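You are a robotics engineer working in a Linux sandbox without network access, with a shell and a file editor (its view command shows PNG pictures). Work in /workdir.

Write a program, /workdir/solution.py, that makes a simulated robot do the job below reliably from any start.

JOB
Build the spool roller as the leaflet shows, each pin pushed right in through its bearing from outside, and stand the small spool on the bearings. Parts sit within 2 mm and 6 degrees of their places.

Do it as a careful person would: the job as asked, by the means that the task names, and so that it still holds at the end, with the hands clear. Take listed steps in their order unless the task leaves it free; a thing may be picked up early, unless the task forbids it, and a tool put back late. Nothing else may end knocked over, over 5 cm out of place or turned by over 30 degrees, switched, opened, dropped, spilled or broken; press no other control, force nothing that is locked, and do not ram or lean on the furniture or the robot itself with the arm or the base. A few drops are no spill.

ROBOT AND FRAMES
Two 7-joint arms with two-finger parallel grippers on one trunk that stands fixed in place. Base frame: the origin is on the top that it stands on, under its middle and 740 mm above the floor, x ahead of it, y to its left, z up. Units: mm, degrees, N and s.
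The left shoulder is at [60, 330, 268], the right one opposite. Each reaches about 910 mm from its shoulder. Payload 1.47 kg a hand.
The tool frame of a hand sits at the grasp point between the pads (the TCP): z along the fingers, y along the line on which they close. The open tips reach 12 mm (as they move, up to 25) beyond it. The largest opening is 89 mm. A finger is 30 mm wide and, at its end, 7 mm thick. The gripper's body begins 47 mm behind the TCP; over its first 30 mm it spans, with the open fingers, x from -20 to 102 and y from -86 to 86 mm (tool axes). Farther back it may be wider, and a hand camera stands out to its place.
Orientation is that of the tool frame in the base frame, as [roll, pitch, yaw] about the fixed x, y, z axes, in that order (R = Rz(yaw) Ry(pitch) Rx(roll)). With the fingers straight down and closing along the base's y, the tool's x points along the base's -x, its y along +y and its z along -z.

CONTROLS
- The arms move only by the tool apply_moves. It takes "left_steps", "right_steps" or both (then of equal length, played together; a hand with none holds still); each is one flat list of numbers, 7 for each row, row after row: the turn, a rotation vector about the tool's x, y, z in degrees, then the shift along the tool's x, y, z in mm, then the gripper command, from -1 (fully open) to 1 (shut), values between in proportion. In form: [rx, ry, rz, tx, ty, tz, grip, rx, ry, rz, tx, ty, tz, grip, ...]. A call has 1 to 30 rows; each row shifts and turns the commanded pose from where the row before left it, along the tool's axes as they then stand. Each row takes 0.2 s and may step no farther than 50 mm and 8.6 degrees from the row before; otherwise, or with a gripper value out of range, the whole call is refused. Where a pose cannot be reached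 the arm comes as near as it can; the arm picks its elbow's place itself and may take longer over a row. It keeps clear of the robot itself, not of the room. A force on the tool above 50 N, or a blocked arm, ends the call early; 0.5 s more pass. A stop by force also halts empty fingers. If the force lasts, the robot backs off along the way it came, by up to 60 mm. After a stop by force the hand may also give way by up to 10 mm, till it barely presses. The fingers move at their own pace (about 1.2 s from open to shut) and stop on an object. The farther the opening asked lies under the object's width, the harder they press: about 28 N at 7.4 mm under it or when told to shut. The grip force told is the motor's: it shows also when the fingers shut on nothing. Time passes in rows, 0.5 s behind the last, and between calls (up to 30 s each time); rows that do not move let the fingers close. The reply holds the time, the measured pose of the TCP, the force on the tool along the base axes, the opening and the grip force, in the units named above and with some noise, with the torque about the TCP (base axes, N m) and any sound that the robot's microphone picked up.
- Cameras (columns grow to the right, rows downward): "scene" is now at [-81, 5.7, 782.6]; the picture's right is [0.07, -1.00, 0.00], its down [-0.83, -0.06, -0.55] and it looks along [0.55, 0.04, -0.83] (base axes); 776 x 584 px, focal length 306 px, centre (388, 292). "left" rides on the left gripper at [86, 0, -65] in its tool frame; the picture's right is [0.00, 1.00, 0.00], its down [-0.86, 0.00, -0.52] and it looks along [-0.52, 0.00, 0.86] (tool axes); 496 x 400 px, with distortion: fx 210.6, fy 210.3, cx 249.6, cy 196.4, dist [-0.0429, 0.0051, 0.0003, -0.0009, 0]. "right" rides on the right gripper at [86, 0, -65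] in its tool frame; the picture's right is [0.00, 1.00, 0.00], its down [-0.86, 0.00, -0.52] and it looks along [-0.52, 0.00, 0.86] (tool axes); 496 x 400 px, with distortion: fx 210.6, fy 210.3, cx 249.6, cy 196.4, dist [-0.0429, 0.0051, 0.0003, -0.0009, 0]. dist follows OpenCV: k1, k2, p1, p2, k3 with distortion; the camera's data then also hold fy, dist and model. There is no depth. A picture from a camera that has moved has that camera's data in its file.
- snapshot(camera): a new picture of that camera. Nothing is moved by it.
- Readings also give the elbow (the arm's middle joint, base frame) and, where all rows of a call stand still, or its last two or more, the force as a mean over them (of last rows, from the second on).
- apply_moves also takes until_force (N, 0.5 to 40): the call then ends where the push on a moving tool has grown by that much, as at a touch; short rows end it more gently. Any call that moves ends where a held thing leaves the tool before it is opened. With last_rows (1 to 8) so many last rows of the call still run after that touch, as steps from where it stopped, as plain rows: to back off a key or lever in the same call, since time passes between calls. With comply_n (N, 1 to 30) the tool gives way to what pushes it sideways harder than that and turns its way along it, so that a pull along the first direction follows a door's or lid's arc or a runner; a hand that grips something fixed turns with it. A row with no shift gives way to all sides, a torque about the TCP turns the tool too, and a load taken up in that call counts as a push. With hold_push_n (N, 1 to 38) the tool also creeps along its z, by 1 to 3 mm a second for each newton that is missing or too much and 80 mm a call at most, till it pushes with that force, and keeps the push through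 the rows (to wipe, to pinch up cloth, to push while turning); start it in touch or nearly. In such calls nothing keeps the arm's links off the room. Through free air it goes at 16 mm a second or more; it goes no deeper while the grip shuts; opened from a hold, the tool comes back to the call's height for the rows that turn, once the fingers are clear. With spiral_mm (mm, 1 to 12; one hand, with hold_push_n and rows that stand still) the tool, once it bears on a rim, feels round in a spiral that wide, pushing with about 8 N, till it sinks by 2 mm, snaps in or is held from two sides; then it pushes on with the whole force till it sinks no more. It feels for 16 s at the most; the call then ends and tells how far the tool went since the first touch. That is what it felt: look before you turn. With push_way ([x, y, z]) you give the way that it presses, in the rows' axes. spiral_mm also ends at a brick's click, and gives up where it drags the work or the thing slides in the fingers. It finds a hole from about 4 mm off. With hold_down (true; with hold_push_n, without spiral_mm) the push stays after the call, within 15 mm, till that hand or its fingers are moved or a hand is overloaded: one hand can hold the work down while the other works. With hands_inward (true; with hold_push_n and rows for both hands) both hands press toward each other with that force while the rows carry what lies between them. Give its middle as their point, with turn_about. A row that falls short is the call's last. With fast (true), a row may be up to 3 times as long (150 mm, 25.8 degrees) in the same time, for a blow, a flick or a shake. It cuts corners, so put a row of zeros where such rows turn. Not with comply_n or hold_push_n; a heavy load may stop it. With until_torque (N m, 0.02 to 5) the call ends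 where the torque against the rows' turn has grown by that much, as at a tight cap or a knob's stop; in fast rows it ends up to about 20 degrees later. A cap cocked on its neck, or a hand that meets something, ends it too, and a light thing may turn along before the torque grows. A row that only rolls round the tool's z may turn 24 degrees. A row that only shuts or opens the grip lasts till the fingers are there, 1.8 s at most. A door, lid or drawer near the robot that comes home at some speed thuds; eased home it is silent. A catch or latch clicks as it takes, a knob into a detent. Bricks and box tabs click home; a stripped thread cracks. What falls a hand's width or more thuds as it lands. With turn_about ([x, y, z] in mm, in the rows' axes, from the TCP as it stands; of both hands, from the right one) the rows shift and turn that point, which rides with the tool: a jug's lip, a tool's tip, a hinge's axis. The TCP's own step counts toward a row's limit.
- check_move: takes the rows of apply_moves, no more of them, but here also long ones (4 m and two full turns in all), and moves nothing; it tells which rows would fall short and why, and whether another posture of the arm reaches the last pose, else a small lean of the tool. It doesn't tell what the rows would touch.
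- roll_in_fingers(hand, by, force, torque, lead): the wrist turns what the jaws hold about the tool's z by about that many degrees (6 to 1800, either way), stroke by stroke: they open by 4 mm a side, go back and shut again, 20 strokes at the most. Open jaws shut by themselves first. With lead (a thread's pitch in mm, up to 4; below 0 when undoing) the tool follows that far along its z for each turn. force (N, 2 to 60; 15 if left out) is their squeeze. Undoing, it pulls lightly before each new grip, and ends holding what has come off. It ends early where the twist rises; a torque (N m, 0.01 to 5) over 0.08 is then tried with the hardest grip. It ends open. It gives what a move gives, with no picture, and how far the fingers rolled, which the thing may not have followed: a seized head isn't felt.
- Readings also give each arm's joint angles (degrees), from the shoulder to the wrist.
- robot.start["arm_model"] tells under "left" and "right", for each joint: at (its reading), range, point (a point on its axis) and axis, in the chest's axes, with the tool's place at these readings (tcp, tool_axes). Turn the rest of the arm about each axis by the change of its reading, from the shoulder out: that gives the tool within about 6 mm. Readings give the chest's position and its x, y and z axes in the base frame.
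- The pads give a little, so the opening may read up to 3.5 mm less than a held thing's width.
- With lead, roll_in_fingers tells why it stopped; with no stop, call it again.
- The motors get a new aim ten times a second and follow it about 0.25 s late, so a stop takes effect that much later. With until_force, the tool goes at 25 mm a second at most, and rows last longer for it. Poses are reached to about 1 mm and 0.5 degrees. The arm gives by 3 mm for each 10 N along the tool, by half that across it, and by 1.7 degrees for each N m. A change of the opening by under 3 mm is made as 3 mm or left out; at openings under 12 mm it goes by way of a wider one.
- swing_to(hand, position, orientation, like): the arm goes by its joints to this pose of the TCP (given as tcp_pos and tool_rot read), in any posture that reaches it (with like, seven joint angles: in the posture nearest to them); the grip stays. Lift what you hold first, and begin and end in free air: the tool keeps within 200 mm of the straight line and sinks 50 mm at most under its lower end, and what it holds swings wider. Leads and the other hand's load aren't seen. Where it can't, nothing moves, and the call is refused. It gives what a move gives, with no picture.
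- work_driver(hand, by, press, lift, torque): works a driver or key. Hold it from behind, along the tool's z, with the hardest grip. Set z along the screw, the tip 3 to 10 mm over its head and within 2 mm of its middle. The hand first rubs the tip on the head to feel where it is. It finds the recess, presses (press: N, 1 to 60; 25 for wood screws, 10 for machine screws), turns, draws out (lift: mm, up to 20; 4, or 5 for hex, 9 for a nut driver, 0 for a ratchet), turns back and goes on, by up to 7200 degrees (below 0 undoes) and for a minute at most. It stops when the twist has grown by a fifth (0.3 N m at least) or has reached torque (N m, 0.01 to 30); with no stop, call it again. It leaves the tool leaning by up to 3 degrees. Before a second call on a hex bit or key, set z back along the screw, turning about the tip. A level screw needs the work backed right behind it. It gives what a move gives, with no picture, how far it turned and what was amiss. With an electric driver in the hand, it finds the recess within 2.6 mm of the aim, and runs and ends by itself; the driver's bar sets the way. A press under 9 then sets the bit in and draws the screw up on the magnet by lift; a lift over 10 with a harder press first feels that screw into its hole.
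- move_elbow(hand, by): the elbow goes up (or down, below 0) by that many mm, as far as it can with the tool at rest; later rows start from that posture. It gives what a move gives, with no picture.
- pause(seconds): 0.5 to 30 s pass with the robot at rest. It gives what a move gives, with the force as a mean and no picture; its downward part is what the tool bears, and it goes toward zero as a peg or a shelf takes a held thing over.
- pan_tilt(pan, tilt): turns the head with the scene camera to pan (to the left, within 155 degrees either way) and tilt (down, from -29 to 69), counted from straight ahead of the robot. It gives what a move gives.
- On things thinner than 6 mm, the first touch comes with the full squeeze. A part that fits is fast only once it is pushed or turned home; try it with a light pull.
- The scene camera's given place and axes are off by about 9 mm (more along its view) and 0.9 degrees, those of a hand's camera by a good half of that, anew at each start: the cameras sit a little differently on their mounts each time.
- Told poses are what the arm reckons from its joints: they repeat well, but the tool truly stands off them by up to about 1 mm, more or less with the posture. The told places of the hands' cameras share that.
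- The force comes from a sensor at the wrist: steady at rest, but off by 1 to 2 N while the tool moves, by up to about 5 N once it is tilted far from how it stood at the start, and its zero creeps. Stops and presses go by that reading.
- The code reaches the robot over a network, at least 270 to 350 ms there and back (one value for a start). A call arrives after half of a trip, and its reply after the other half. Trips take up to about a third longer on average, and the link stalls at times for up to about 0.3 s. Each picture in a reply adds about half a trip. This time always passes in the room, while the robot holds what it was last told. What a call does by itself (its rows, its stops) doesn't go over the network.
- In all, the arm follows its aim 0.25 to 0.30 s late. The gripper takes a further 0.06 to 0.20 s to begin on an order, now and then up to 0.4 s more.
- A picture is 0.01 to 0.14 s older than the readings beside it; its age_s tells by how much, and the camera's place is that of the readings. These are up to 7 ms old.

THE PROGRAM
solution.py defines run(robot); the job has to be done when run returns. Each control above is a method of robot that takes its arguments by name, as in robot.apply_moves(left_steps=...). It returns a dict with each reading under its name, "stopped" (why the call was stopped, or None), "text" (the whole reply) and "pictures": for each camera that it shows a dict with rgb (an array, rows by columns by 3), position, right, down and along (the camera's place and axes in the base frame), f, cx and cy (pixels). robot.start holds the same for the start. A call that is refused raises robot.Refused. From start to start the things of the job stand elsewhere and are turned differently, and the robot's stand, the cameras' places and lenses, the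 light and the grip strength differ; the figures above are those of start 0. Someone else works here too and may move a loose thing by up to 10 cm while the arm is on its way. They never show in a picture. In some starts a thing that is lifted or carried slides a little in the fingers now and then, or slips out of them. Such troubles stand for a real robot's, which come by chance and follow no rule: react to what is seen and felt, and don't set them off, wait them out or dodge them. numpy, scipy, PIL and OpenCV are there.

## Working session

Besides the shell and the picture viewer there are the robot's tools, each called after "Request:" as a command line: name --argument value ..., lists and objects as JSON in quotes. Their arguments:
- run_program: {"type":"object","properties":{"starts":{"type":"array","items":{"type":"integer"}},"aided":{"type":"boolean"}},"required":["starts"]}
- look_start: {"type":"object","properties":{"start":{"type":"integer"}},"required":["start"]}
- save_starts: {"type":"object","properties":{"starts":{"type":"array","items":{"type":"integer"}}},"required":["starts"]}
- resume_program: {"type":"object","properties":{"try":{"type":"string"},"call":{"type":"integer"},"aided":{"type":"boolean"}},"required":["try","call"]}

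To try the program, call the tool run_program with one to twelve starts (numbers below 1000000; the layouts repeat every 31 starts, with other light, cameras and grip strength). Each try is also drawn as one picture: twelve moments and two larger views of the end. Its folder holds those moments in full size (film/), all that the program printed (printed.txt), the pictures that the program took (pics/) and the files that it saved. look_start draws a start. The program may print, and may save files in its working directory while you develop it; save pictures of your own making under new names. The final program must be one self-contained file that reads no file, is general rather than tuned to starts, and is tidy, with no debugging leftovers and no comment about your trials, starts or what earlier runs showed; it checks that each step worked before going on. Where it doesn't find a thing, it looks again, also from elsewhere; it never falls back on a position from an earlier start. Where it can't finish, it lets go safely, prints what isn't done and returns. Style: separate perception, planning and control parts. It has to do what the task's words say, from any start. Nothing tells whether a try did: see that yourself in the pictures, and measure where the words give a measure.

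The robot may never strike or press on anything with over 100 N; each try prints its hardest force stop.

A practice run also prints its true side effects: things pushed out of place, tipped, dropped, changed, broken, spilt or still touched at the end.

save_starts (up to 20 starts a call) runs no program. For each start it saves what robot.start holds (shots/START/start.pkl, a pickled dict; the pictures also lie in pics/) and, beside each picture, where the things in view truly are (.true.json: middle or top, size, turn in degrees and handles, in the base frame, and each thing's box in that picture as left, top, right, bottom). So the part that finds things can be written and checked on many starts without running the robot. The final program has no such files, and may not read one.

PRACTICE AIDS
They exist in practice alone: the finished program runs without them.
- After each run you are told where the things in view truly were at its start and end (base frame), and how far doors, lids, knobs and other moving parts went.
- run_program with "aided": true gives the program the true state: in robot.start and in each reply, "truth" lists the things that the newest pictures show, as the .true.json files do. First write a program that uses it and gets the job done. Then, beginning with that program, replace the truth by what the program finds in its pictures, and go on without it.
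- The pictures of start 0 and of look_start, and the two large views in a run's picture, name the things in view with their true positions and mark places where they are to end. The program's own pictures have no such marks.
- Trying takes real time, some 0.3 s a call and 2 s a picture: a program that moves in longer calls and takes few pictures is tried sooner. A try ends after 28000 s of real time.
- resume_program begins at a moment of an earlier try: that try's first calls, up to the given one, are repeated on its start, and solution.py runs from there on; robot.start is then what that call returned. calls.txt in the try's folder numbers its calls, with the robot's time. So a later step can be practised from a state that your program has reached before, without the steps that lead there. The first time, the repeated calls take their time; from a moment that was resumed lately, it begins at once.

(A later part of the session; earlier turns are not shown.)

```bash
cd /workdir && cat src/e_plan.py
```

```text
# ======================================================================================
# Planning: postures and routes
# ======================================================================================

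ELBOWS = np.array([0, 45, -45, 90, -90, 150, -150])
AMPLE_ROOM = 30.0


class Block:
    """An obstacle: a box, or a drum about its y axis."""

    def __init__(self, pose, half, drum=False):
        self.inverse, self.half, self.drum = inv(pose), np.array(half, float), drum

    def distance(self, points):
        x, y, z = np.moveaxis(abs(moved(self.inverse, points)), -1, 0)
        local = np.stack([np.hypot(x, z), y, 0 * z] if self.drum else [x, y, z], -1)
        return norm(np.maximum(local - self.half, 0), axis=-1)


class Balls:
    """An obstacle made of balls: the other arm."""

    def __init__(self, centres, radii):
        self.centres, self.radii = centres, radii

    def distance(self, points):
        return (norm(points[..., None, :] - self.centres, axis=-1) - self.radii).min(-1)


def column(x, y, radius, height):
    return Block(shift(x, y) @ turn('x', 90), (radius, height, 0), drum=True)


def is_spool(load):
    return load is not None and load[0] is SPOOL


def hand_balls(opening, load=None):
    """Balls (x, y, z, radius) that wrap a hand and its load, in its tool frame."""
    fingers = [(0, side * (opening / 2 + out), z, radius) for side in (-1, 1)
               for out, z, radius in ((3, 8, 17), (10, -20, 21))]
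    links = [(0, side * (opening / 4 + 40), -55, 25) for side in (-1, 1)]
    body = [(0, -18, -85, 38), (0, 18, -85, 38), (0, 0, -120, 45), (0, 0, -160, 45), (0, 0, -205, 48),
            (0, 0, -247, 52)]
    camera = [(80, 0, -70, 32), (50, 0, -105, 32)]
    held = [] if load is None else [(*load[1][:3, 3], SPOOL_RADIUS + 3 if is_spool(load) else SHAFT_LENGTH)]
    return np.array(fingers + links + body + camera + held, float)


class Chain:
    """An arm's kinematics; all methods work on many postures at once."""

    def __init__(self, start, side):
        model = start['arm_model'][side]
        chest = frame(start['chest position'], np.array(start['chest axes']).T)
        self.outward = 1 if side == 'left' else -1
        self.zero, self.limits = np.array(model['at']), np.array(model['range'])
        self.points, self.axes = moved(chest, model['point']), unit(np.array(model['axis']) @ chest[:3, :3].T)
        self.tool = chest @ frame(model['tcp'], Rotation.from_matrix(np.array(model['tool_axes']).T).as_matrix())
        self.pedestal = column(*self.points[0, :2], 63, self.points[0, 2] + 30)

    def forward(self, joints):
        """The tool's poses, and each joint's point and axis."""
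        angles, link, points, axes = np.radians(joints - self.zero), np.eye(4)[None], [], []
        for point, axis, angle in zip(self.points, self.axes, angles.T[:, :, None, None]):
            cross, step = np.cross(np.eye(3), axis), np.tile(np.eye(4), (len(joints), 1, 1))
            step[:, :3, :3] += np.sin(angle) * cross + (1 - np.cos(angle)) * (cross @ cross)
            step[:, :3, 3] = point - step[:, :3, :3] @ point
            link = link @ step
            points.append(link[:, :3, :3] @ point + link[:, :3, 3])
            axes.append(link[:, :3, :3] @ axis)
        return link @ self.tool, np.stack(points, 1), np.stack(axes, 1)

    def solve(self, goals, joints, elbows=None):
        """Postures for the goals near the given ones, nan for none; elbows sets how far out the elbow stands."""
        joints, lever = np.array(joints, float), 200.0
        outward = unit(np.cross((0, 0, self.outward), goals[:, :3, 3] - self.points[0]))
        for _ in range(18):
            tool, points, axes = self.forward(joints)
            spin = np.cross(tool[:, :3, :3], goals[:, :3, :3], axis=1).sum(2) / 2
            error = np.c_[goals[:, :3, 3] - tool[:, :3, 3], lever * spin]
            slopes = np.dstack([np.cross(axes, tool[:, None, :3, 3] - points), lever * axes])
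            if elbows is not None:
                sideways = (np.cross(axes, points[:, 3:4] - points) * outward[:, None]).sum(2) * (np.arange(7) < 3)
                error = np.c_[error, elbows - ((points[:, 3] - points[:, 0]) * outward).sum(1)]
                slopes = np.dstack([slopes, sideways])
            step = np.linalg.solve(slopes @ slopes.swapaxes(1, 2) + 50 * np.eye(7), slopes @ error[..., None])[..., 0]
            joints += np.degrees(step * np.minimum(1, 0.35 / (abs(step).max(1, keepdims=True) + 1e-9)))
        return np.where(norm(error[:, :6], axis=1, keepdims=True) < 1, joints, np.nan)

    def postures(self, goals, elbows):
        """Elbow-up postures for the goals."""
        way = goals[:, :3, 3] - self.points[0]
        azimuth = np.degrees(np.arctan2(way[:, 1], way[:, 0]))
        roll = np.degrees(np.arctan2(goals[:, 1, 0], goals[:, 0, 0])) - azimuth
        seeds, swivels = np.tile([0.0, 0, 0, 120, 0, 60, 0], (len(goals), 1)), 50 * np.tanh(elbows / 60)
        seeds[:, 0], seeds[:, 1] = -self.outward * azimuth - swivels, 10 + abs(elbows) / 5
        seeds[:, 2], seeds[:, 6] = swivels, self.outward * roll
        return wrap(self.solve(goals, seeds, elbows) - self.limits.mean(1)) + self.limits.mean(1)

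    def balls(self, joints, hand):
        """Centres and radii of the balls that wrap the arm; those of the hand come first."""
        tool, points, axes = self.forward(joints)
        shoulder, elbow, wrist = points[:, 0], points[:, 3], points[:, 5]
        upward, inward = unit(points[:, 2] - shoulder), -self.outward * axes[:, 1]
        upper = ((0, 77, 62), (50, 80, 61), (100, 70, 60), (150, 35, 58), (200, 0, 55))
        limb = [(shoulder + along * upward + aside * inward, radius) for along, aside, radius in upper]
        limb += [(elbow + share * (wrist - elbow), 70 - 15 * share) for share in np.linspace(0, 1, 5)]
        centres = hand[:, :3] @ tool[:, :3, :3].swapaxes(1, 2) + tool[:, None, :3, 3]
        return (np.concatenate([centres, np.stack([centre for centre, _ in limb], 1)], 1),
                np.r_[hand[:, 3], [radius for _, radius in limb]])

    def room(self, joints, hand, blocks, leaving=False):
        """How far postures keep from obstacles, the arm's own pedestal, the joints' limits and the full stretch.

        When leaving the first posture, a part of the limb that comes no nearer than it is there has room enough."""
        centres, radii = self.balls(joints, hand)
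        gaps = np.array([block.distance(centres) - radii for block in blocks])
        if leaving:
            limb = gaps[..., len(hand):]
            limb[limb > limb[:, :1] - 2] = AMPLE_ROOM
        own = (self.pedestal.distance(centres) - radii)[:, :len(hand)].min(1)
        limits = 2.5 * np.minimum(joints - self.limits[:, 0], self.limits[:, 1] - joints).min(1)
        shoulder, elbow, wrist = self.forward(joints)[1].swapaxes(0, 1)[[0, 3, 5]]
        slack = norm(elbow - shoulder, axis=1) + norm(wrist - elbow, axis=1) - norm(wrist - shoulder, axis=1)
        return np.nan_to_num(np.min([gaps.min((0, 2)), own, limits, slack], 0), nan=-1000)

    def rate(self, paths, hand, blocks):
        """For each path of tool poses and each place of the elbow: the merit, and the postures along it."""
        goals, elbows = np.repeat(paths, len(ELBOWS), 0).swapaxes(0, 1), np.tile(ELBOWS, len(paths))
        postures = [self.postures(goals[0], elbows)]
        for goal in goals[1:]:
            postures.append(self.solve(goal, postures[-1]))
        room = np.min([self.room(joints, hand, blocks) for joints in postures], 0)
        merits = np.minimum(room, AMPLE_ROOM) - abs(elbows) / 30 - np.nan_to_num(postures[0][:, 2] / 45) ** 2
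        return merits.reshape(len(paths), -1), np.stack(postures, 1).reshape(len(paths), len(ELBOWS), -1, 7)

    def routes(self, start, end, hand, blocks):
        """Ways from one posture to another: straight up, over by the joints, straight down.

        Gives (lift at the start, lift at the end, joints above the end), the best first."""
        lifts = np.array([0, 40, 90, 150, 220, 300])
        above = [self.solve(np.array([shift(z=lift) @ self.forward(joints[None])[0][0] for lift in lifts]),
                            np.tile(joints, (len(lifts), 1))) for joints in (start, end)]
        ways = []
        for up, down in itertools.product(range(len(lifts)), repeat=2):
            room = self.room(np.linspace(above[0][up], above[1][down], 24), hand, blocks, leaving=True).min()
            ways.append((min(room, AMPLE_ROOM) - (lifts[up] + lifts[down]) / 60, room, up, down))
        return [(lifts[up], lifts[down], above[1][down]) for _, room, up, down in sorted(ways, reverse=True)
                if room > 0]


# ======================================================================================
# Planning: where the hands and the base go
# ======================================================================================

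def corner_grip(lean):
    """A hand that leans about the line on which it closes, with the lower corner of its pads at the origin."""
    return turn('y', lean) @ FINGERS_DOWN @ shift(-np.sign(lean) * FINGER_HALF_WIDTH, 0, -PAD_REACH)


# The tool's pose in the frame of the thing that it grips.
BASE_GRIP, BASE_GRIP_WIDTH = shift(z=42) @ FINGERS_DOWN, 62.0
BEARING_GRIP = shift(z=26.5) @ FINGERS_DOWN
PIN_GRIP = upright(-17, 0, 180, 19.4) @ FINGERS_DOWN
SPOOL_GRIP = shift(z=47) @ FINGERS_DOWN
# Across a bearing's rim with the corners of the pads: takes it when it lies flat, and still lets it into a fork.
RIM_GRIP = shift(0, -2.3, -1) @ turn('x', -90) @ turn('z', 90) @ corner_grip(-68)
FINGER_PLAYS = (8, 4)    # how much wider than a stray part the fingers open
SEARCH_OPENING = 60.0
# The edge of the shut finger tips that does the pressing, in the tool frame.
PRESS_EDGE = shift(-FINGER_HALF_WIDTH, 0, 24.7)
PRESS_LEAN, BACKING_LEAN = 15, 22
# At its work pose the base has its y side +1 toward the left arm and -1 toward the right one.
OWN_SIDE = {'left': 1, 'right': -1}
BASE_SWEEP, STIFF_LEVER = 84.0, 520.0
MAST = column(-10, 0, 40, 800)


def both_ways(tool):
    return [tool, tool @ turn('z', 180)]


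def view_pose(target, yaw, height):
    """A tool pose from which the hand's camera has a place on the table well in view."""
    return upright(*target[:2], yaw, height) @ shift(-30) @ FINGERS_DOWN


def slant_view(target, yaw):
    """A tool pose from which the hand's camera looks slantwise at a place on the table, from near by."""
    return upright(*target[:2], yaw, 85) @ shift(20) @ FINGERS_DOWN


def press_pose(base, fork, distance, lean):
    """Shut fingers on a fork's axle line, that far outside its face, with the hand leaning outward."""
    edge = base @ pin_seat(fork) @ shift(-distance)
    return edge @ turn('z', 180) @ turn('y', lean) @ FINGERS_DOWN @ inv(PRESS_EDGE)


# A way to take a thing: its pose, the tool's pose in it, its width there, and whether it can be fitted like that.
Hold = namedtuple('Hold', 'place grip width fits cost', defaults=(True, 0.0))


def clearing_holds(place, stations, width):
    """Holds from above, with the pads' ends or corners, across those stations of a part whose y axis lies level."""
    grips = [(shift(x, 0, z) @ FINGERS_DOWN, abs(x) / 6 + 1.5 * z) for x in (0, 7, -7, 12, -12) for z in (0, 4)]
    grips = [(grip @ shift(z=-PAD_REACH), cost) for grip, cost in grips]
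    grips += [(corner_grip(lean), 2) for lean in (20, -20, 40, -40)]
    levelled = [upright(*at[:2, 3], heading(at @ turn('z', 90)) - 90, at[2, 3] - 2.3)
                for at in stations if abs(at[2, 1]) < 0.2]
    return [Hold(place, inv(place) @ at @ grip, width, False, cost) for at in levelled for grip, cost in grips]


def bearing_holds(pose):
    spun = [pose @ turn('y', spin) for spin in range(0, 360, 15)]
    grips = [(shift(x, 0, z) @ BEARING_GRIP, BEARING_WIDTH, abs(x) / 3 + z)
             for x, z in ((0, 0), (7, 0), (-7, 0), (0, 2.5))] + [(RIM_GRIP, 2 * BEARING_RADIUS, 3)]
    holds = [Hold(place, grip, width, True, cost)
             for at in spun for place in both_ways(at) for grip, width, cost in grips]
    return holds + clearing_holds(pose, [at @ turn('z', 90) for at in spun], 2 * BEARING_RADIUS)


def pin_holds(pose):
    holds = [Hold(pose, shift(x, 0, z) @ PIN_GRIP, HEAD_WIDTH, True, abs(x) / 2 + z)
             for x in (0, 6, -3) for z in (0, 2.5)]
    for x, width in (-HEAD_LENGTH / 2, HEAD_WIDTH), (8, SHAFT_WIDTH):
        holds += clearing_holds(pose, [pose @ shift(x) @ turn('x', roll) for roll in range(0, 360, 30)], width)
    return holds


def laid_down(tool, load):
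    """The tool's pose that lays its load on the table at the origin, much as it lay; a steep pin is leaned over."""
    shape, held = load
    rise = np.degrees(np.arcsin((tool @ held)[2, 0])) if shape is PIN else 0.0
    if abs(rise) > 25:
        tool = max((tool @ turn('y', lean) for lean in (45, -45)),
                   key=lambda leaned: leaned[2, 0] * 0.01 - abs((leaned @ held)[2, 0]))
    lowest = min(shape.lowest(tool @ held), finger_shape(HEAD_WIDTH).lowest(tool) - 0.5)
    return shift(*-(tool @ held)[:2, 3], -lowest) @ tool


class Planner:
    """Chooses postures and places that keep clear of what is on the bench."""

    def __init__(self, start, bench):
        self.chains, self.bench = {side: Chain(start, side) for side in OWN_SIDE}, bench

    def obstacles(self, spool=True):
        """The tall things; the spool is left out for the hand that takes it."""
        bench, blocks = self.bench, [MAST]
        if bench.leaflet is not None:
            blocks.append(Block(bench.leaflet @ shift(0, -20.4, 132) @ turn('x', 60.8), (210, 151, 3)))
        if bench.spool is not None and spool:
            blocks.append(Block(bench.spool, (SPOOL_RADIUS, SPOOL_WIDTH / 2, 0), drum=True))
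        return blocks

    def rate(self, side, paths, opening, load=None, among=None):
        """Merits and postures for each path and each place of the elbow."""
        blocks = self.obstacles(not is_spool(load)) if among is None else among
        return self.chains[side].rate(paths, hand_balls(opening, load), blocks)

    def best_side(self, paths, opening, sides=('right', 'left'), among=None):
        """The arm that suits any of these paths best, the first one preferred, and its merit."""
        merits = [self.rate(side, paths, opening, among=among)[0].max() for side in sides]
        best = int(np.argmax(merits - 12 * np.arange(len(sides))))
        return sides[best], merits[best]

    def body(self, side, postures, opening, load):
        """An arm in all these postures, as an obstacle."""
        centres, radii = self.chains[side].balls(postures, hand_balls(opening, load))
        return Balls(centres.reshape(-1, 3), np.tile(radii, len(postures)))

    def room(self, side, joints, opening, load, block):
        return self.chains[side].room(joints[None], hand_balls(opening, load), [block])[0]

    def routes(self, side, start, end, opening, load, other_arm):
        """Ways over the low things and round the tall ones and the other arm."""
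        blocks = self.obstacles(not is_spool(load)) + [Block(np.eye(4), (2000, 2000, TAB_TOP)), other_arm]
        return self.chains[side].routes(start, end, hand_balls(opening, load), blocks)

    def clutter(self):
        """The low things that may stand in the fingers' way: the floors, and what rises from them."""
        bench = self.bench
        tray, base = bench.tray, bench.base
        walls = [Block(tray @ shift(y=side * 98), (130, 2, TRAY_RIM)) for side in (-1, 1)]
        walls += [Block(tray @ shift(side * 128), (2, 100, TRAY_RIM)) for side in (-1, 1)]
        walls += [Block(tray @ pocket @ shift(z=-13.3), (14.5, 7, 10)) for pocket in POCKETS]
        walls += [Block(tray @ rest @ shift(14, 0, -7.5), (2.5, 5, 4)) for rest in RESTS]
        walls += [Block(base @ shift(x * FORK_X, y * SLOT_Y), (13, 12, CHEEK_TOP)) for x, y in FORKS]
        walls += [Block(base @ shift(y=side * 27.8), (12, 3.3, TAB_TOP)) for side in (-1, 1)]
        walls += [Block(pose, (BEARING_RADIUS, BEARING_WIDTH / 2, 0), drum=True) for pose in bench.placed(BEARINGS)]
        walls += [Block(pose @ shift(x), half) for pose in bench.placed(PINS)
                  for x, half in ((-7, (7, 7.5, 7.5)), (12, (12, 4, 4)))]
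        return [Block(pose, half) for pose, *half in bench.floors()], walls

    def rate_holds(self, holds, play, fumbled):
        """Those holds that have room for fingers opened by so much more than the part, as (score, hold) pairs."""
        floors, walls = self.clutter()
        fingers = {width: np.vstack([gripper_screen(opening, 0).wire(14) for opening in (width, width + play)])
                   for width in {hold.width for hold in holds}}
        rated = []
        for hold in holds:
            tool, body = hold.place @ hold.grip, hand_balls(hold.width + play)[4:]
            lean = np.degrees(np.arccos(np.clip(-tool[2, 2], -1, 1)))
            if lean > 70:
                continue
            points, centres = moved(tool, fingers[hold.width]), moved(tool, body[:, :3])
            room = min(3, *(5 * floor.distance(points).min() for floor in floors),
                       *(wall.distance(points).min() for wall in walls),
                       *((wall.distance(centres) - body[:, 3]).min() for wall in walls))
            misses = sum(apart(tool, other) < 5 and norm(rotation_vector(inv(tool) @ other)) < 20 for other in fumbled)
            if room > 0.3:
                rated.append((4 * room + 20 * (hold.fits and room > 1.2) - hold.cost - lean / 15 - 15 * misses, hold))
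        return rated

    def pick_hold(self, holds, bonuses, fumbled):
        """The arm, the hold and the opening that suit a stray part best, or None; each arm has its bonus."""
        choices = []
        for play in FINGER_PLAYS:
            rated = self.rate_holds(holds, play, fumbled)
            paths = [[shift(z=height) @ hold.place @ hold.grip for height in (50, 0)] for _, hold in rated]
            for side, bonus in bonuses.items() if rated else ():
                choices += [(score + min(merit, 12) + bonus + 2 * play, side, hold, hold.width + play)
                            for (score, hold), merit in zip(rated, self.rate(side, paths, 30)[0].max(1)) if merit > 0]
        best = max(choices, key=lambda choice: choice[0], default=None)
        LOG('holds', len(choices), *((best[0], best[1], best[2].grip, *best[2][2:], best[3]) if best else ()))
        return best and best[1:]

    def lookouts(self, near):
        """Places from which to search the table, those near a given one first."""
        grid = np.array([(x, y, 0.0) for x in range(150, 800, 150) for y in range(-600, 601, 150)])
        grid = grid[self.bench.inside_table(grid) > 0]
        return [near, near, *sorted(grid, key=lambda place: norm((place - near)[:2]))]

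    def places_to_lay(self, tool, load):
        """Tool poses that lay a part taken at this pose where it has room and can be taken anew, the best first."""
        grid = np.array([(x, y, 0.0) for x in range(200, 720, 30) for y in range(-450, 451, 30)])
        from_base, from_old = norm(grid - self.bench.base[:3, 3], axis=1), norm(grid - tool[:3, 3], axis=1)
        scores = np.minimum(np.min([self.free_floor(grid), from_base - BASE_SWEEP - 20, from_old], 0), 70)
        scores -= from_base / 20
        spots = list(itertools.product(np.argsort(-scores)[:30], range(0, 360, 45)))
        places, laid = [upright(*grid[k, :2], yaw) for k, yaw in spots], laid_down(tool, load)
        if load[0] is PIN:
            anew, arms = upright(0, 0, heading(laid @ load[1]), HEAD_WIDTH / 2) @ PIN_GRIP, np.min
        else:
            anew, arms = shift(z=BEARING_WIDTH / 2) @ turn('x', 90) @ RIM_GRIP, np.max
        reach = arms([self.rate(side, [[place @ anew] for place in places], 30)[0].max(1) for side in OWN_SIDE], 0)
        order = np.argsort(-scores[[k for k, _ in spots]] - np.clip(reach, -40, 15))
        return [places[k] @ laid for k in order[:15]]

    def pick_pin(self, pins, needed):
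        """The arm and the pin's index that go best together; arms whose side needs a pin come first."""
        paths = [[shift(z=height) @ pin @ PIN_GRIP for height in (65, 0)] for pin in pins.values()]
        merits = {side: self.rate(side, paths, 30)[0].max(1) for side in OWN_SIDE}
        choices = [(min(merits[side][k], 15) + 10 * (side in needed) + 2 * (side == 'right')
                    - np.clip(merits[other][k], 0, 15) / 10, side, index)
                   for side, other in itertools.permutations(OWN_SIDE) for k, index in enumerate(pins)]
        return max(choices)[1:]

    def free_floor(self, places):
        """How far places on the table lie from the trays, the leaflet's foot and the table's edge."""
        bench = self.bench
        flats = ((bench.leaflet, (210, 97, 200)), (bench.tray, (130, 100, 200)), (bench.spool_tray, (100, 80, 200)))
        gaps = [Block(pose, half).distance(places) for pose, half in flats if pose is not None]
        return np.min(gaps + [bench.inside_table(places)], 0)

    def rate_work_poses(self, bases):
        """How much room both hands have to set and press the pins, and the base to be turned round.

        An arm presses the more weakly, the farther from its shoulder the pins' lines pass; that counts against it."""
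        merits, levers = [self.free_floor(np.array(bases)[:, :3, 3]) - BASE_SWEEP + 10], []
        for side, y in OWN_SIDE.items():
            levers.append(FORK_X - (inv(bases) @ np.r_[self.chains[side].points[0], 1])[:, 0])
            for x in (-1, 1):
                paths = [[shift(z=height) @ press_pose(base, (x, y), 28, PRESS_LEAN) for height in (50, 0)]
                         + [base @ pin_seat((x, y)) @ shift(-32) @ PIN_GRIP] for base in bases]
                merits.append(self.rate(side, paths, 15)[0].max(1))
        return np.min(merits, 0) - np.maximum(np.max(levers, 0) - STIFF_LEVER, 0) / 6

    def work_pose(self, base):
        """The nearest good place to build the roller, with the pins' axes running from arm to arm."""
        steps = [(x, y) for x, y in itertools.product(range(-60, 61, 30), range(-75, 76, 25)) if np.hypot(x, y) < 80]
        poses = [upright(base[0, 3] + x, base[1, 3] + y, yaw) for x, y in steps for yaw in range(-45, 46, 15)]
        merits = self.rate_work_poses(poses)
        costs = np.array([apart(pose, base) / 12 + abs(heading(pose)) / 10 for pose in poses])
        best = int(np.argmax(merits - costs))
        return poses[best], merits[best]

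    def finger_views(self, side):
        """Tool poses in which a hand's camera sees the fingers against the table or a tray, away from the spool."""
        bench = self.bench
        grid = np.array([(x, OWN_SIDE[side] * y, 0.0) for x in range(400, 641, 40) for y in range(-100, 401, 50)])
        scores = np.min([bench.inside_table(grid), Block(bench.leaflet, (210, 97, 0)).distance(grid),
                         norm(grid - bench.spool[:3, 3], axis=1) - 130], 0)
        return [upright(*grid[k, :2], yaw, 130) @ shift(60) @ turn('y', -45) @ FINGERS_DOWN
                for k, yaw in zip(np.argsort(-scores), OWN_SIDE[side] * np.array([-30, 0, -60, -15, -45, 15, -75, 30]))]

    def park_poses(self, side, shunned=()):
        """Places high up where a hand leaves the base and the scene camera's view free, and what to keep from."""
        places = [(x, OWN_SIDE[side] * y, z) for z in (340, 420) for y in (380, 300, 460) for x in (440, 540)]
        poses, blocks = [upright(x, y, 0, z) @ FINGERS_DOWN for x, y, z in places], [*self.obstacles(), *shunned]
        if self.bench.base is not None:
            blocks.append(column(*self.bench.base[:2, 3], 150, 480))
        merits = self.rate(side, [[pose] for pose in poses], FULL_OPENING, among=blocks)[0].max(1)
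        return [pose for pose, merit in zip(poses, merits) if merit > merits.max() - 8], blocks
```

```bash
cd /workdir && cat src/f_control.py
```

```text
# ======================================================================================
# Control
# ======================================================================================

MOST_GIVE = 1.3    # mm for each N; a hand farther off its aim than this explains has been given a new aim


class Setback(Exception):
    """A step went wrong in a way that another try may mend."""


class Refusal(Setback):
    """The robot turned a call down; nothing moved."""


class NoWay(Setback):
    """An arm can't get to where it is wanted."""


class Stuck(Exception):
    """The job can't be finished."""


class Link:
    """The robot's controls, and its latest readings."""

    def __init__(self, robot):
        self.robot, self.reply = robot, robot.start

    def call(self, control, **arguments):
        """Works a control; gives why it was stopped, or None."""
        try:
            self.reply = getattr(self.robot, control)(**arguments)
        except self.robot.Refused as refusal:
            raise Refusal(f'{control} was refused: {refusal}') from None
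        return self.reply['stopped']

    def snapshot(self, camera):
        self.call('pause', seconds=0.5)
        return self.robot.snapshot(camera=camera)['pictures'][camera]


class Arm:
    """One arm with its gripper and camera; it moves to poses given in the base frame."""

    def __init__(self, link, side):
        self.link, self.side = link, side
        self.aim, self.grip = self.pose, self.grip_for(self.opening)
        self.mount = None       # the camera's pose in the tool frame, once it has been measured
        self.load = None        # the held thing's shape, and its pose in the tool frame
        self.taken_at = None    # the tool's pose where it last took a thing
        self.makeshift = False  # whether that thing has to be put down and taken anew before it can be fitted

    def reading(self, name):
        return np.array(self.link.reply[f'{self.side}_{name}'], float)

    @property
    def pose(self):
        turned = Rotation.from_euler('xyz', self.reading('tool_rot'), degrees=True)
        return frame(self.reading('tcp_pos'), turned.as_matrix())

    @property
    def joints(self):
        return self.reading('joint angles')

    @property
    def opening(self):
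        return float(self.reading('opening'))

    @property
    def lost_load(self):
        return self.load is not None and self.opening < 3

    def check_load(self):
        if self.lost_load:
            raise Setback(f'the {self.side} hand has lost what it held')

    @staticmethod
    def grip_for(opening):
        return float(np.interp(opening, (0, 14.8, 21.9, 44.9, 66.8, 88.7), (1, 0.66, 0.5, 0, -0.5, -1)))

    def rows(self, goal, count):
        """The flat list of rows that leads straight from the aim to a pose."""
        way, swing = goal[:3, 3] - self.aim[:3, 3], rotation_vector(inv(self.aim) @ goal)
        stations = [shift(*way * share) @ self.aim @ twist(np.r_[0, 0, 0, swing * share])
                    for share in np.linspace(0, 1, count + 1)]
        return [float(value) for a, b in zip(stations, stations[1:])
                for value in (*swing / count, *(inv(a) @ b)[:3, 3], self.grip)]

    def move(self, goal, step=30.0, until_force=None):
        """Goes straight to a pose, a step each row; tells whether it got there without a touch."""
        start, way = self.aim, goal[:3, 3] - self.aim[:3, 3]
        count = int(np.clip(np.ceil(max(norm(way) / step, norm(rotation_vector(inv(start) @ goal)) / 7)), 1, 30))
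        options = {} if until_force is None else {'until_force': until_force}
        stopped = self.link.call('apply_moves', **{f'{self.side}_steps': self.rows(goal, count)}, **options)
        self.aim = goal
        if stopped and until_force and 'on the row' in stopped:
            self.aim = shift(*way * ((self.pose - goal)[:3, 3] @ way) / max(way @ way, 1e-9)) @ goal
        elif stopped or apart(self.pose, goal) > 5 + (until_force or 0):
            self.aim = self.pose
            raise Setback(f'the {self.side} hand did not get there: {stopped or "out of reach"}')
        self.check_load()
        return not stopped

    def steer(self, goal, **options):
        """A move that makes up for how far the tool now stands off its aim."""
        return self.move(goal @ inv(self.pose) @ self.aim, **options)

    def lift(self, height, **options):
        return self.move(shift(z=height) @ self.aim, **options)

    def swing(self, goal, joints):
        """Goes by the joints to a pose, in the posture nearest to the given one."""
        angles = Rotation.from_matrix(goal[:3, :3]).as_euler('xyz', degrees=True)
        stopped = self.link.call('swing_to', hand=self.side, position=goal[:3, 3].tolist(),
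                                 orientation=angles.tolist(), like=joints.tolist())
        self.aim = goal
        if stopped or apart(self.pose, goal) > 5:
            self.aim = self.pose
            raise Setback(f'the {self.side} arm did not swing through: {stopped or "out of reach"}')
        self.check_load()

    def set_opening(self, opening):
        if abs(self.grip_for(opening) - self.grip) > 1e-3:
            self.grip = self.grip_for(opening)
            self.link.call('apply_moves', **{f'{self.side}_steps': self.rows(self.aim, 1)})

    def release(self, opening):
        self.load, self.makeshift = None, False
        self.set_opening(opening)

    def look(self):
        data = self.link.snapshot(self.side)
        return Picture(data, self.pose, self.opening, CAMERA_MOUNT if self.mount is None else self.mount, self.load)


def move_together(goals, count):
    """Moves both arms at once and lets them settle so that the forces read true; tells whether they got there."""
    steps = {}
    for arm, goal in goals.items():
        steps[f'{arm.side}_steps'] = arm.rows(goal, count) + 2 * ([0.0] * 6 + [arm.grip])
        arm.aim = goal
    stopped = arm.link.call('apply_moves', **steps)
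    for arm in goals:
        if stopped or apart(arm.pose, arm.aim) > 4 + MOST_GIVE * norm(arm.reading('ft_force')):
            arm.aim = arm.pose
    return not stopped


class Pilot:
    """Takes the arms through free air, in the postures and by the routes that the planner finds."""

    def __init__(self, link, planner):
        self.planner = planner
        self.arms = {side: Arm(link, side) for side in OWN_SIDE}
        self.parked = set()

    def other(self, arm):
        return self.arms['left' if arm.side == 'right' else 'right']

    def busy_first(self):
        """Both sides, that of an arm at work first."""
        return sorted(('right', 'left'), key=lambda side: self.arms[side] in self.parked)

    def travel(self, arm, goal, joints):
        """Goes to a pose in a given posture; tells whether there was a way."""
        other = self.other(arm)
        routes = self.planner.routes(arm.side, arm.joints, joints, arm.opening, arm.load,
                                     self.planner.body(other.side, other.joints[None], other.opening, other.load))
        LOG('route', arm.side, goal, joints, np.array(routes[0][:2]) if routes else None)
        for up, down, above in routes[:1]:
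            self.parked.discard(arm)
            if up:
                arm.lift(up)
            try:
                arm.swing(shift(z=down) @ goal, above)
            except Refusal:
                return False
            if down:
                arm.move(goal)
        return bool(routes)

    def go(self, arm, paths, opening, among=None):
        """Goes to the start of the path that suits the arm best, the earlier ones preferred; gives its index."""
        merits, postures = self.planner.rate(arm.side, paths, opening, arm.load, among)
        costs = abs(postures[:, :, 0] - arm.joints)[..., :3].max(2) / 60 + np.arange(len(paths))[:, None]
        for index in np.argsort(np.nan_to_num(costs) - merits, axis=None)[:5]:
            path, elbow = np.unravel_index(index, merits.shape)
            if merits[path, elbow] > -3:
                self.make_way(self.other(arm), self.planner.body(arm.side, postures[path, elbow], opening, arm.load))
                if self.travel(arm, paths[path][0], postures[path, elbow, 0]):
                    return int(path)
        raise NoWay(f'the {arm.side} arm finds no way to where it is needed')

    def make_way(self, arm, body):
        """Parks a parked arm anew where the other one would come too near it."""
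        if arm in self.parked and self.planner.room(arm.side, arm.joints, arm.opening, arm.load, body) < 20:
            self.parked.discard(arm)
            self.park(arm, [body])

    def park(self, arm, shunned=()):
        if arm not in self.parked:
            poses, blocks = self.planner.park_poses(arm.side, shunned)
            self.go(arm, [[pose] for pose in poses], FULL_OPENING, blocks)
            self.parked.add(arm)

    def calibrate(self, arm):
        """Measures where a hand's camera sits, from views of its fingers against different parts of the table."""
        self.alone(arm).set_opening(FULL_OPENING)
        pictures = []
        for pose in self.planner.finger_views(arm.side):
            with suppress(NoWay):
                self.go(arm, [[pose]], FULL_OPENING)
                pictures.append(arm.look())
                arm.mount = camera_mount(pictures)
            if arm.mount is not None:
                return
        raise Setback(f'the {arm.side} camera does not show the fingers well')

    def alone(self, arm):
        """Gets the other arm out of this one's way."""
        self.park(self.other(arm))
        return arm
```

```bash
cd /workdir && sed -n 1,300p src/g_job.py
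```

```text
# ======================================================================================
# The job
# ======================================================================================

PIN_HOME = 1.2          # a pin that stands out less than this is right in
PIN_STARTED = 18.5      # one that stands out less than this is well into the outer cheek
FORCE_LIMIT = 50.0      # the force at which the robot stops itself


class Job:
    """Looks at the roller, does the first step that is still open, and looks again."""

    def __init__(self, robot):
        self.link, self.bench = Link(robot), Bench()
        self.planner = Planner(robot.start, self.bench)
        self.pilot = Pilot(self.link, self.planner)
        self.arms = self.pilot.arms
        self.corrected = self.built = self.done = False
        self.tries = Counter()
        self.fumbled = []    # tool poses at which a stray part was not caught

    def run(self):
        self.bench.survey(Picture(self.link.reply['pictures']['scene']), ['leaflet'])
        self.bench.unsure.add('leaflet')
        try:
            self.work()
        except Stuck as stuck:
            print(f'Not done: {stuck}. {len(self.empty_forks())} bearings, '
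                  f'{len(FORKS) - len(self.bench.pins) + len(self.proud_pins())} pins and the spool are not in place.')
        for arm in sorted(self.arms.values(), key=lambda hand: hand.load is None):
            self.clear_hand(arm)

    def work(self):
        shaken = False
        while not self.done:
            try:
                if shaken:
                    self.recover()
                shaken = False
                self.allow(50, 'the steps lead nowhere')
                self.next_step()
            except Setback as setback:
                print(f'Setback: {setback}.')
                self.allow(20, 'too much went wrong')
                shaken = True

    def allow(self, most, reason):
        """Counts a try, and gives up for this reason after so many."""
        self.tries[reason] += 1
        if self.tries[reason] > most:
            raise Stuck(reason)

    def empty_forks(self):
        return [fork for fork in FORKS if fork not in self.bench.bearings]

    def proud_pins(self):
        return [fork for fork, standout in self.bench.pins.items() if standout > PIN_HOME]

    def next_step(self):
        if self.bench.unsure:
            self.survey()
        for arm in self.arms.values():
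            if arm.mount is None:
                self.pilot.calibrate(arm)
        if self.holder() and self.holder().makeshift:
            self.put_down(self.holder())
        if self.built:
            return self.stand_spool()
        self.inspect()
        empty, proud = self.empty_forks(), self.proud_pins()
        if not empty and not proud and len(self.bench.pins) == len(FORKS):
            self.built = True
        elif self.set_base():
            pass
        elif empty:
            self.fit_bearing(empty[0])
        elif proud:
            self.press_again(proud[0])
        else:
            self.fit_next_pin()

    def recover(self):
        """Notes what has left the fingers, and brings low hands up out of the work."""
        self.link.call('pause', seconds=2)
        for arm in self.arms.values():
            if arm.lost_load:
                if is_spool(arm.load):
                    self.bench.unsure.add('spool')
                self.bench.lost_at = arm.pose[:3, 3]
                arm.release(40)
            if arm.pose[2, 3] < 90:
                arm.lift(90 - arm.pose[2, 3], step=10)

    def clear_hand(self, arm):
        """Puts down what a hand still holds, and takes it well away from the work."""
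        for _ in range(3):
            try:
                self.recover()
                if arm.load is not None:
                    self.put_down(arm)
                return self.pilot.park(arm)
            except Setback as setback:
                print(f'Setback: {setback}.')

    # Looking --------------------------------------------------------------------------

    def survey(self, names=()):
        """Finds the named things and all missing ones with the scene camera, the arms out of its view."""
        for arm in self.arms.values():
            self.pilot.park(arm)
        self.bench.unsure.update(names)
        for pan, tilt in (0, 55), (20, 50), (-20, 50), (0, 40):
            self.link.call('pan_tilt', pan=pan, tilt=tilt)
            self.bench.survey(Picture(self.link.snapshot('scene')), self.bench.missing())
            if not self.bench.unsure:
                return
        raise Stuck(f'the {" and the ".join(self.bench.missing())} could not be found')

    def view_base(self, arm, yaws):
        """A picture of the base from above, with the hand at one of these angles to it."""
        bench = self.bench
        for _ in range(4):
            thought = bench.base
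            self.pilot.go(arm, [[view_pose(thought[:2, 3], heading(thought) + yaw, 115)] for yaw in yaws], arm.opening)
            picture = arm.look()
            surprise = bench.see_base(picture)
            if surprise is None:
                self.survey()
                continue
            if not self.corrected and apart(bench.base, thought) < 35:
                bench.correct((bench.base - thought)[:2, 3])
            self.corrected = True
            if surprise < 20:
                return picture
        raise Setback('the base is not seen well')

    def inspect(self):
        """Reads off which parts are in the base; looks from its other end as well where one seems to be gone."""
        bench, arm = self.bench, self.pilot.alone(self.holder() or self.arms['right'])
        picture = self.view_base(arm, (0, 180))
        bench.see_forks([picture])
        accounted = len(bench.placed(BEARINGS)) + len(bench.placed(PINS)) + (arm.load is not None)
        if 0 < accounted < 2 * len(FORKS):
            base, opposite = bench.base, heading(arm.pose) - heading(bench.base) + 180
            with suppress(NoWay):
                second = self.view_base(arm, opposite + np.array([0, 25, -25]))
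                bench.see_forks([picture, second] if apart(base, bench.base) < 3 else [second])

    def check_base(self, arm, allowance):
        """Measures the base from where the hand is; gives the picture."""
        picture = arm.look()
        surprise = self.bench.see_base(picture)
        if surprise is None or surprise > allowance:
            raise Setback('the base is not where it was')
        return picture

    def view_tray(self):
        """Looks at the whole tray from the pins' side, and reads off which parts are on it."""
        arm, bench = self.pilot.alone(self.arms['right']), self.bench
        for _ in range(3):
            thought = bench.tray
            self.pilot.go(arm, [[thought @ upright(0, -10, -90, 200) @ FINGERS_DOWN]], arm.opening)
            picture = arm.look()
            tray = TRAY_KIND.locate(picture, thought, [(LEAFLET, bench.leaflet)])
            if tray is None:
                self.survey(['tray'])
                continue
            bench.tray = upright(*tray[:2, 3], heading(tray))
            if apart(tray, thought) < 30:
                return bench.see_stock(picture)
        raise Setback('the tray is not seen well')

    def look_from(self, choices):
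        """One hand's pictures, one from each choice of tool poses to which it finds a way."""
        everywhere = [[pose] for poses in choices for pose in poses]
        side, merit = self.planner.best_side(everywhere, SEARCH_OPENING, self.pilot.busy_first())
        pictures = []
        for poses in choices if merit > 0 else ():
            arm = self.pilot.alone(self.arms[side])
            arm.set_opening(SEARCH_OPENING)
            with suppress(NoWay):
                self.pilot.go(arm, [[pose] for pose in poses], SEARCH_OPENING)
                pictures.append(arm.look())
        return pictures

    def find_stray(self, part):
        """Searches the table outward from where a part was lost, looking round the likeliest place after each view."""
        bench, suspects, cleared = self.bench, [], []
        for count, lookout in enumerate(self.planner.lookouts(bench.tray[:3, 3] if bench.lost_at is None
                                                              else bench.lost_at)):
            yaw = 100 * (count + self.tries[f'a {part.name} is lost'])
            for picture in self.look_from([[view_pose(lookout, yaw + way, 150) for way in (0, 180, 90, -90)]]):
                suspects += bench.suspects(part, picture)
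            suspects = [fit for fit in suspects if all(norm(fit[1] - place) > 12 for place in cleared)]
            LOG('suspects', np.array([[fit[0], *fit[1]] for fit in suspects]))
            if suspects:
                _, place = max(suspects, key=lambda fit: fit[0])
                pictures = self.look_from([[slant_view(place, yaw + third + aside) for aside in (0, 25, -25, 50, -50)]
                                           for third in (0, 120, 240)])
                state = part.measure(pictures, place, bench) if len(pictures) > 1 else None
                if state is not None:
                    bench.lost_at = state[:3]
                    return state
                cleared.append(place)
        self.allow(1, f'a {part.name} is lost')
        raise Setback(f'a {part.name} is not found')

    # Gripping -------------------------------------------------------------------------

    def holder(self):
        return next((arm for arm in self.arms.values() if arm.load is not None), None)

    @staticmethod
    def grasp(arm, hold, name):
        """Comes down on a thing with open fingers and shuts them on it; gives its pose in the tool frame."""
        tool, wide = hold.place @ hold.grip, arm.opening
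        if not arm.steer(tool, step=5, until_force=4):
            if apart(arm.pose, tool) > 3:
                raise Setback(f'the fingers met something on their way to the {name}')
            arm.move(shift(z=arm.pose[2, 3] - arm.aim[2, 3] + 0.7) @ arm.aim)
        arm.set_opening(0)
        LOG('grasp', inv(tool) @ arm.pose, arm.opening, arm.reading('ft_force'))
        if not hold.width - 3 < arm.opening < hold.width + 1.5:
            found = arm.opening
            arm.set_opening(wide)
            raise Setback(f'the fingers shut to {found:.0f} mm on the {name}')
        arm.taken_at, arm.makeshift, held = arm.pose, not hold.fits, inv(hold.grip)
        held[[0, 2], 3] = (inv(arm.pose) @ hold.place)[[0, 2], 3]
        return held

    def put_down(self, arm):
        """Puts the spool back where it was taken, or lays a small part on an open place of the table."""
        goals, among = [arm.taken_at], None
        if not is_spool(arm.load):
            goals = self.planner.places_to_lay(arm.taken_at, arm.load)
            among = self.planner.obstacles() + [column(*self.bench.base[:2, 3], BASE_SWEEP, TAB_TOP)]
        paths = [[shift(z=60) @ goal, goal] for goal in goals]
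        goal = goals[self.pilot.go(self.pilot.alone(arm), paths, arm.opening, among)]
        if arm.move(shift(z=14) @ goal, step=8, until_force=3):
            arm.steer(shift(z=0.3) @ goal, step=2.5, until_force=3)
        self.bench.lost_at = (goal @ arm.load[1])[:3, 3]
        arm.release(arm.opening + 12)
        arm.lift(60, step=15)

    def fetch_stray(self, part, holds, wanted):
        """Finds and takes a part that has left its place; one that lies awkwardly is first laid down elsewhere."""
        for _ in range(3):
            state = self.find_stray(part)
            bonuses = {side: 12 * (side in wanted) - 3 * k for k, side in enumerate(self.pilot.busy_first())}
            pick = self.planner.pick_hold(holds(part.pose(state)), bonuses, self.fumbled)
            if pick is None:
                self.allow(3, f'a {part.name} lies where the fingers cannot get at it')
                raise Setback(f'the fingers have no room at the {part.name}')
            side, hold, opening = pick
            arm, tool = self.pilot.alone(self.arms[side]), hold.place @ hold.grip
            self.fumbled.append(tool)
            self.pilot.go(arm, [[shift(z=50) @ tool, tool]], opening)
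            arm.set_opening(opening)
            arm.move(shift(z=22) @ tool, step=10, until_force=5)
            closer, support = part.refine([arm.look()], state, (1, 1, 0, 0, 0), [(BASE, self.bench.base)])
            LOG('closer', support, closer - state)
            if support > 0.5:
                hold = hold._replace(place=shift(*(closer - state)[:3]) @ hold.place)
            arm.load = part.shape, self.grasp(arm, hold, part.name)
            self.fumbled.pop()
            arm.lift(60, step=12)
            if hold.fits:
                return arm
            self.put_down(arm)
        raise Setback(f'the {part.name} cannot be taken so that it fits')

    @contextmanager
    def taking(self, part, index):
        """Counts a miss against a part's place on the tray unless the part is taken from it."""
        self.bench.misses[part, index] += 1
        self.bench.lost_at = self.bench.stock[part][index][:3, 3]
        yield self.bench.stock[part][index]
        self.bench.misses[part, index] -= 1
        del self.bench.stock[part][index]

    # The base -------------------------------------------------------------------------

    def set_base(self):
        """Moves the base to where both hands can work on it, unless it is there; tells whether it did."""
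        base = self.bench.base
        merit = self.planner.rate_work_poses([base])[0] if abs(heading(base)) < 50 else -np.inf
        if merit > AMPLE_ROOM - 10:
            return False
        goal, best = self.planner.work_pose(base)
        LOG('work pose', merit, best, goal)
        if merit > best - 8:
            return False
        self.move_base(goal, [wrap(heading(goal) - heading(base), 180)])
        return True

    def move_base(self, goal, twists):
        """Takes the base by its tabs, carries it to the goal's place and turns it there by one of the angles."""
        bench, ways = self.bench, list(itertools.product(twists, both_ways(BASE_GRIP)))
```

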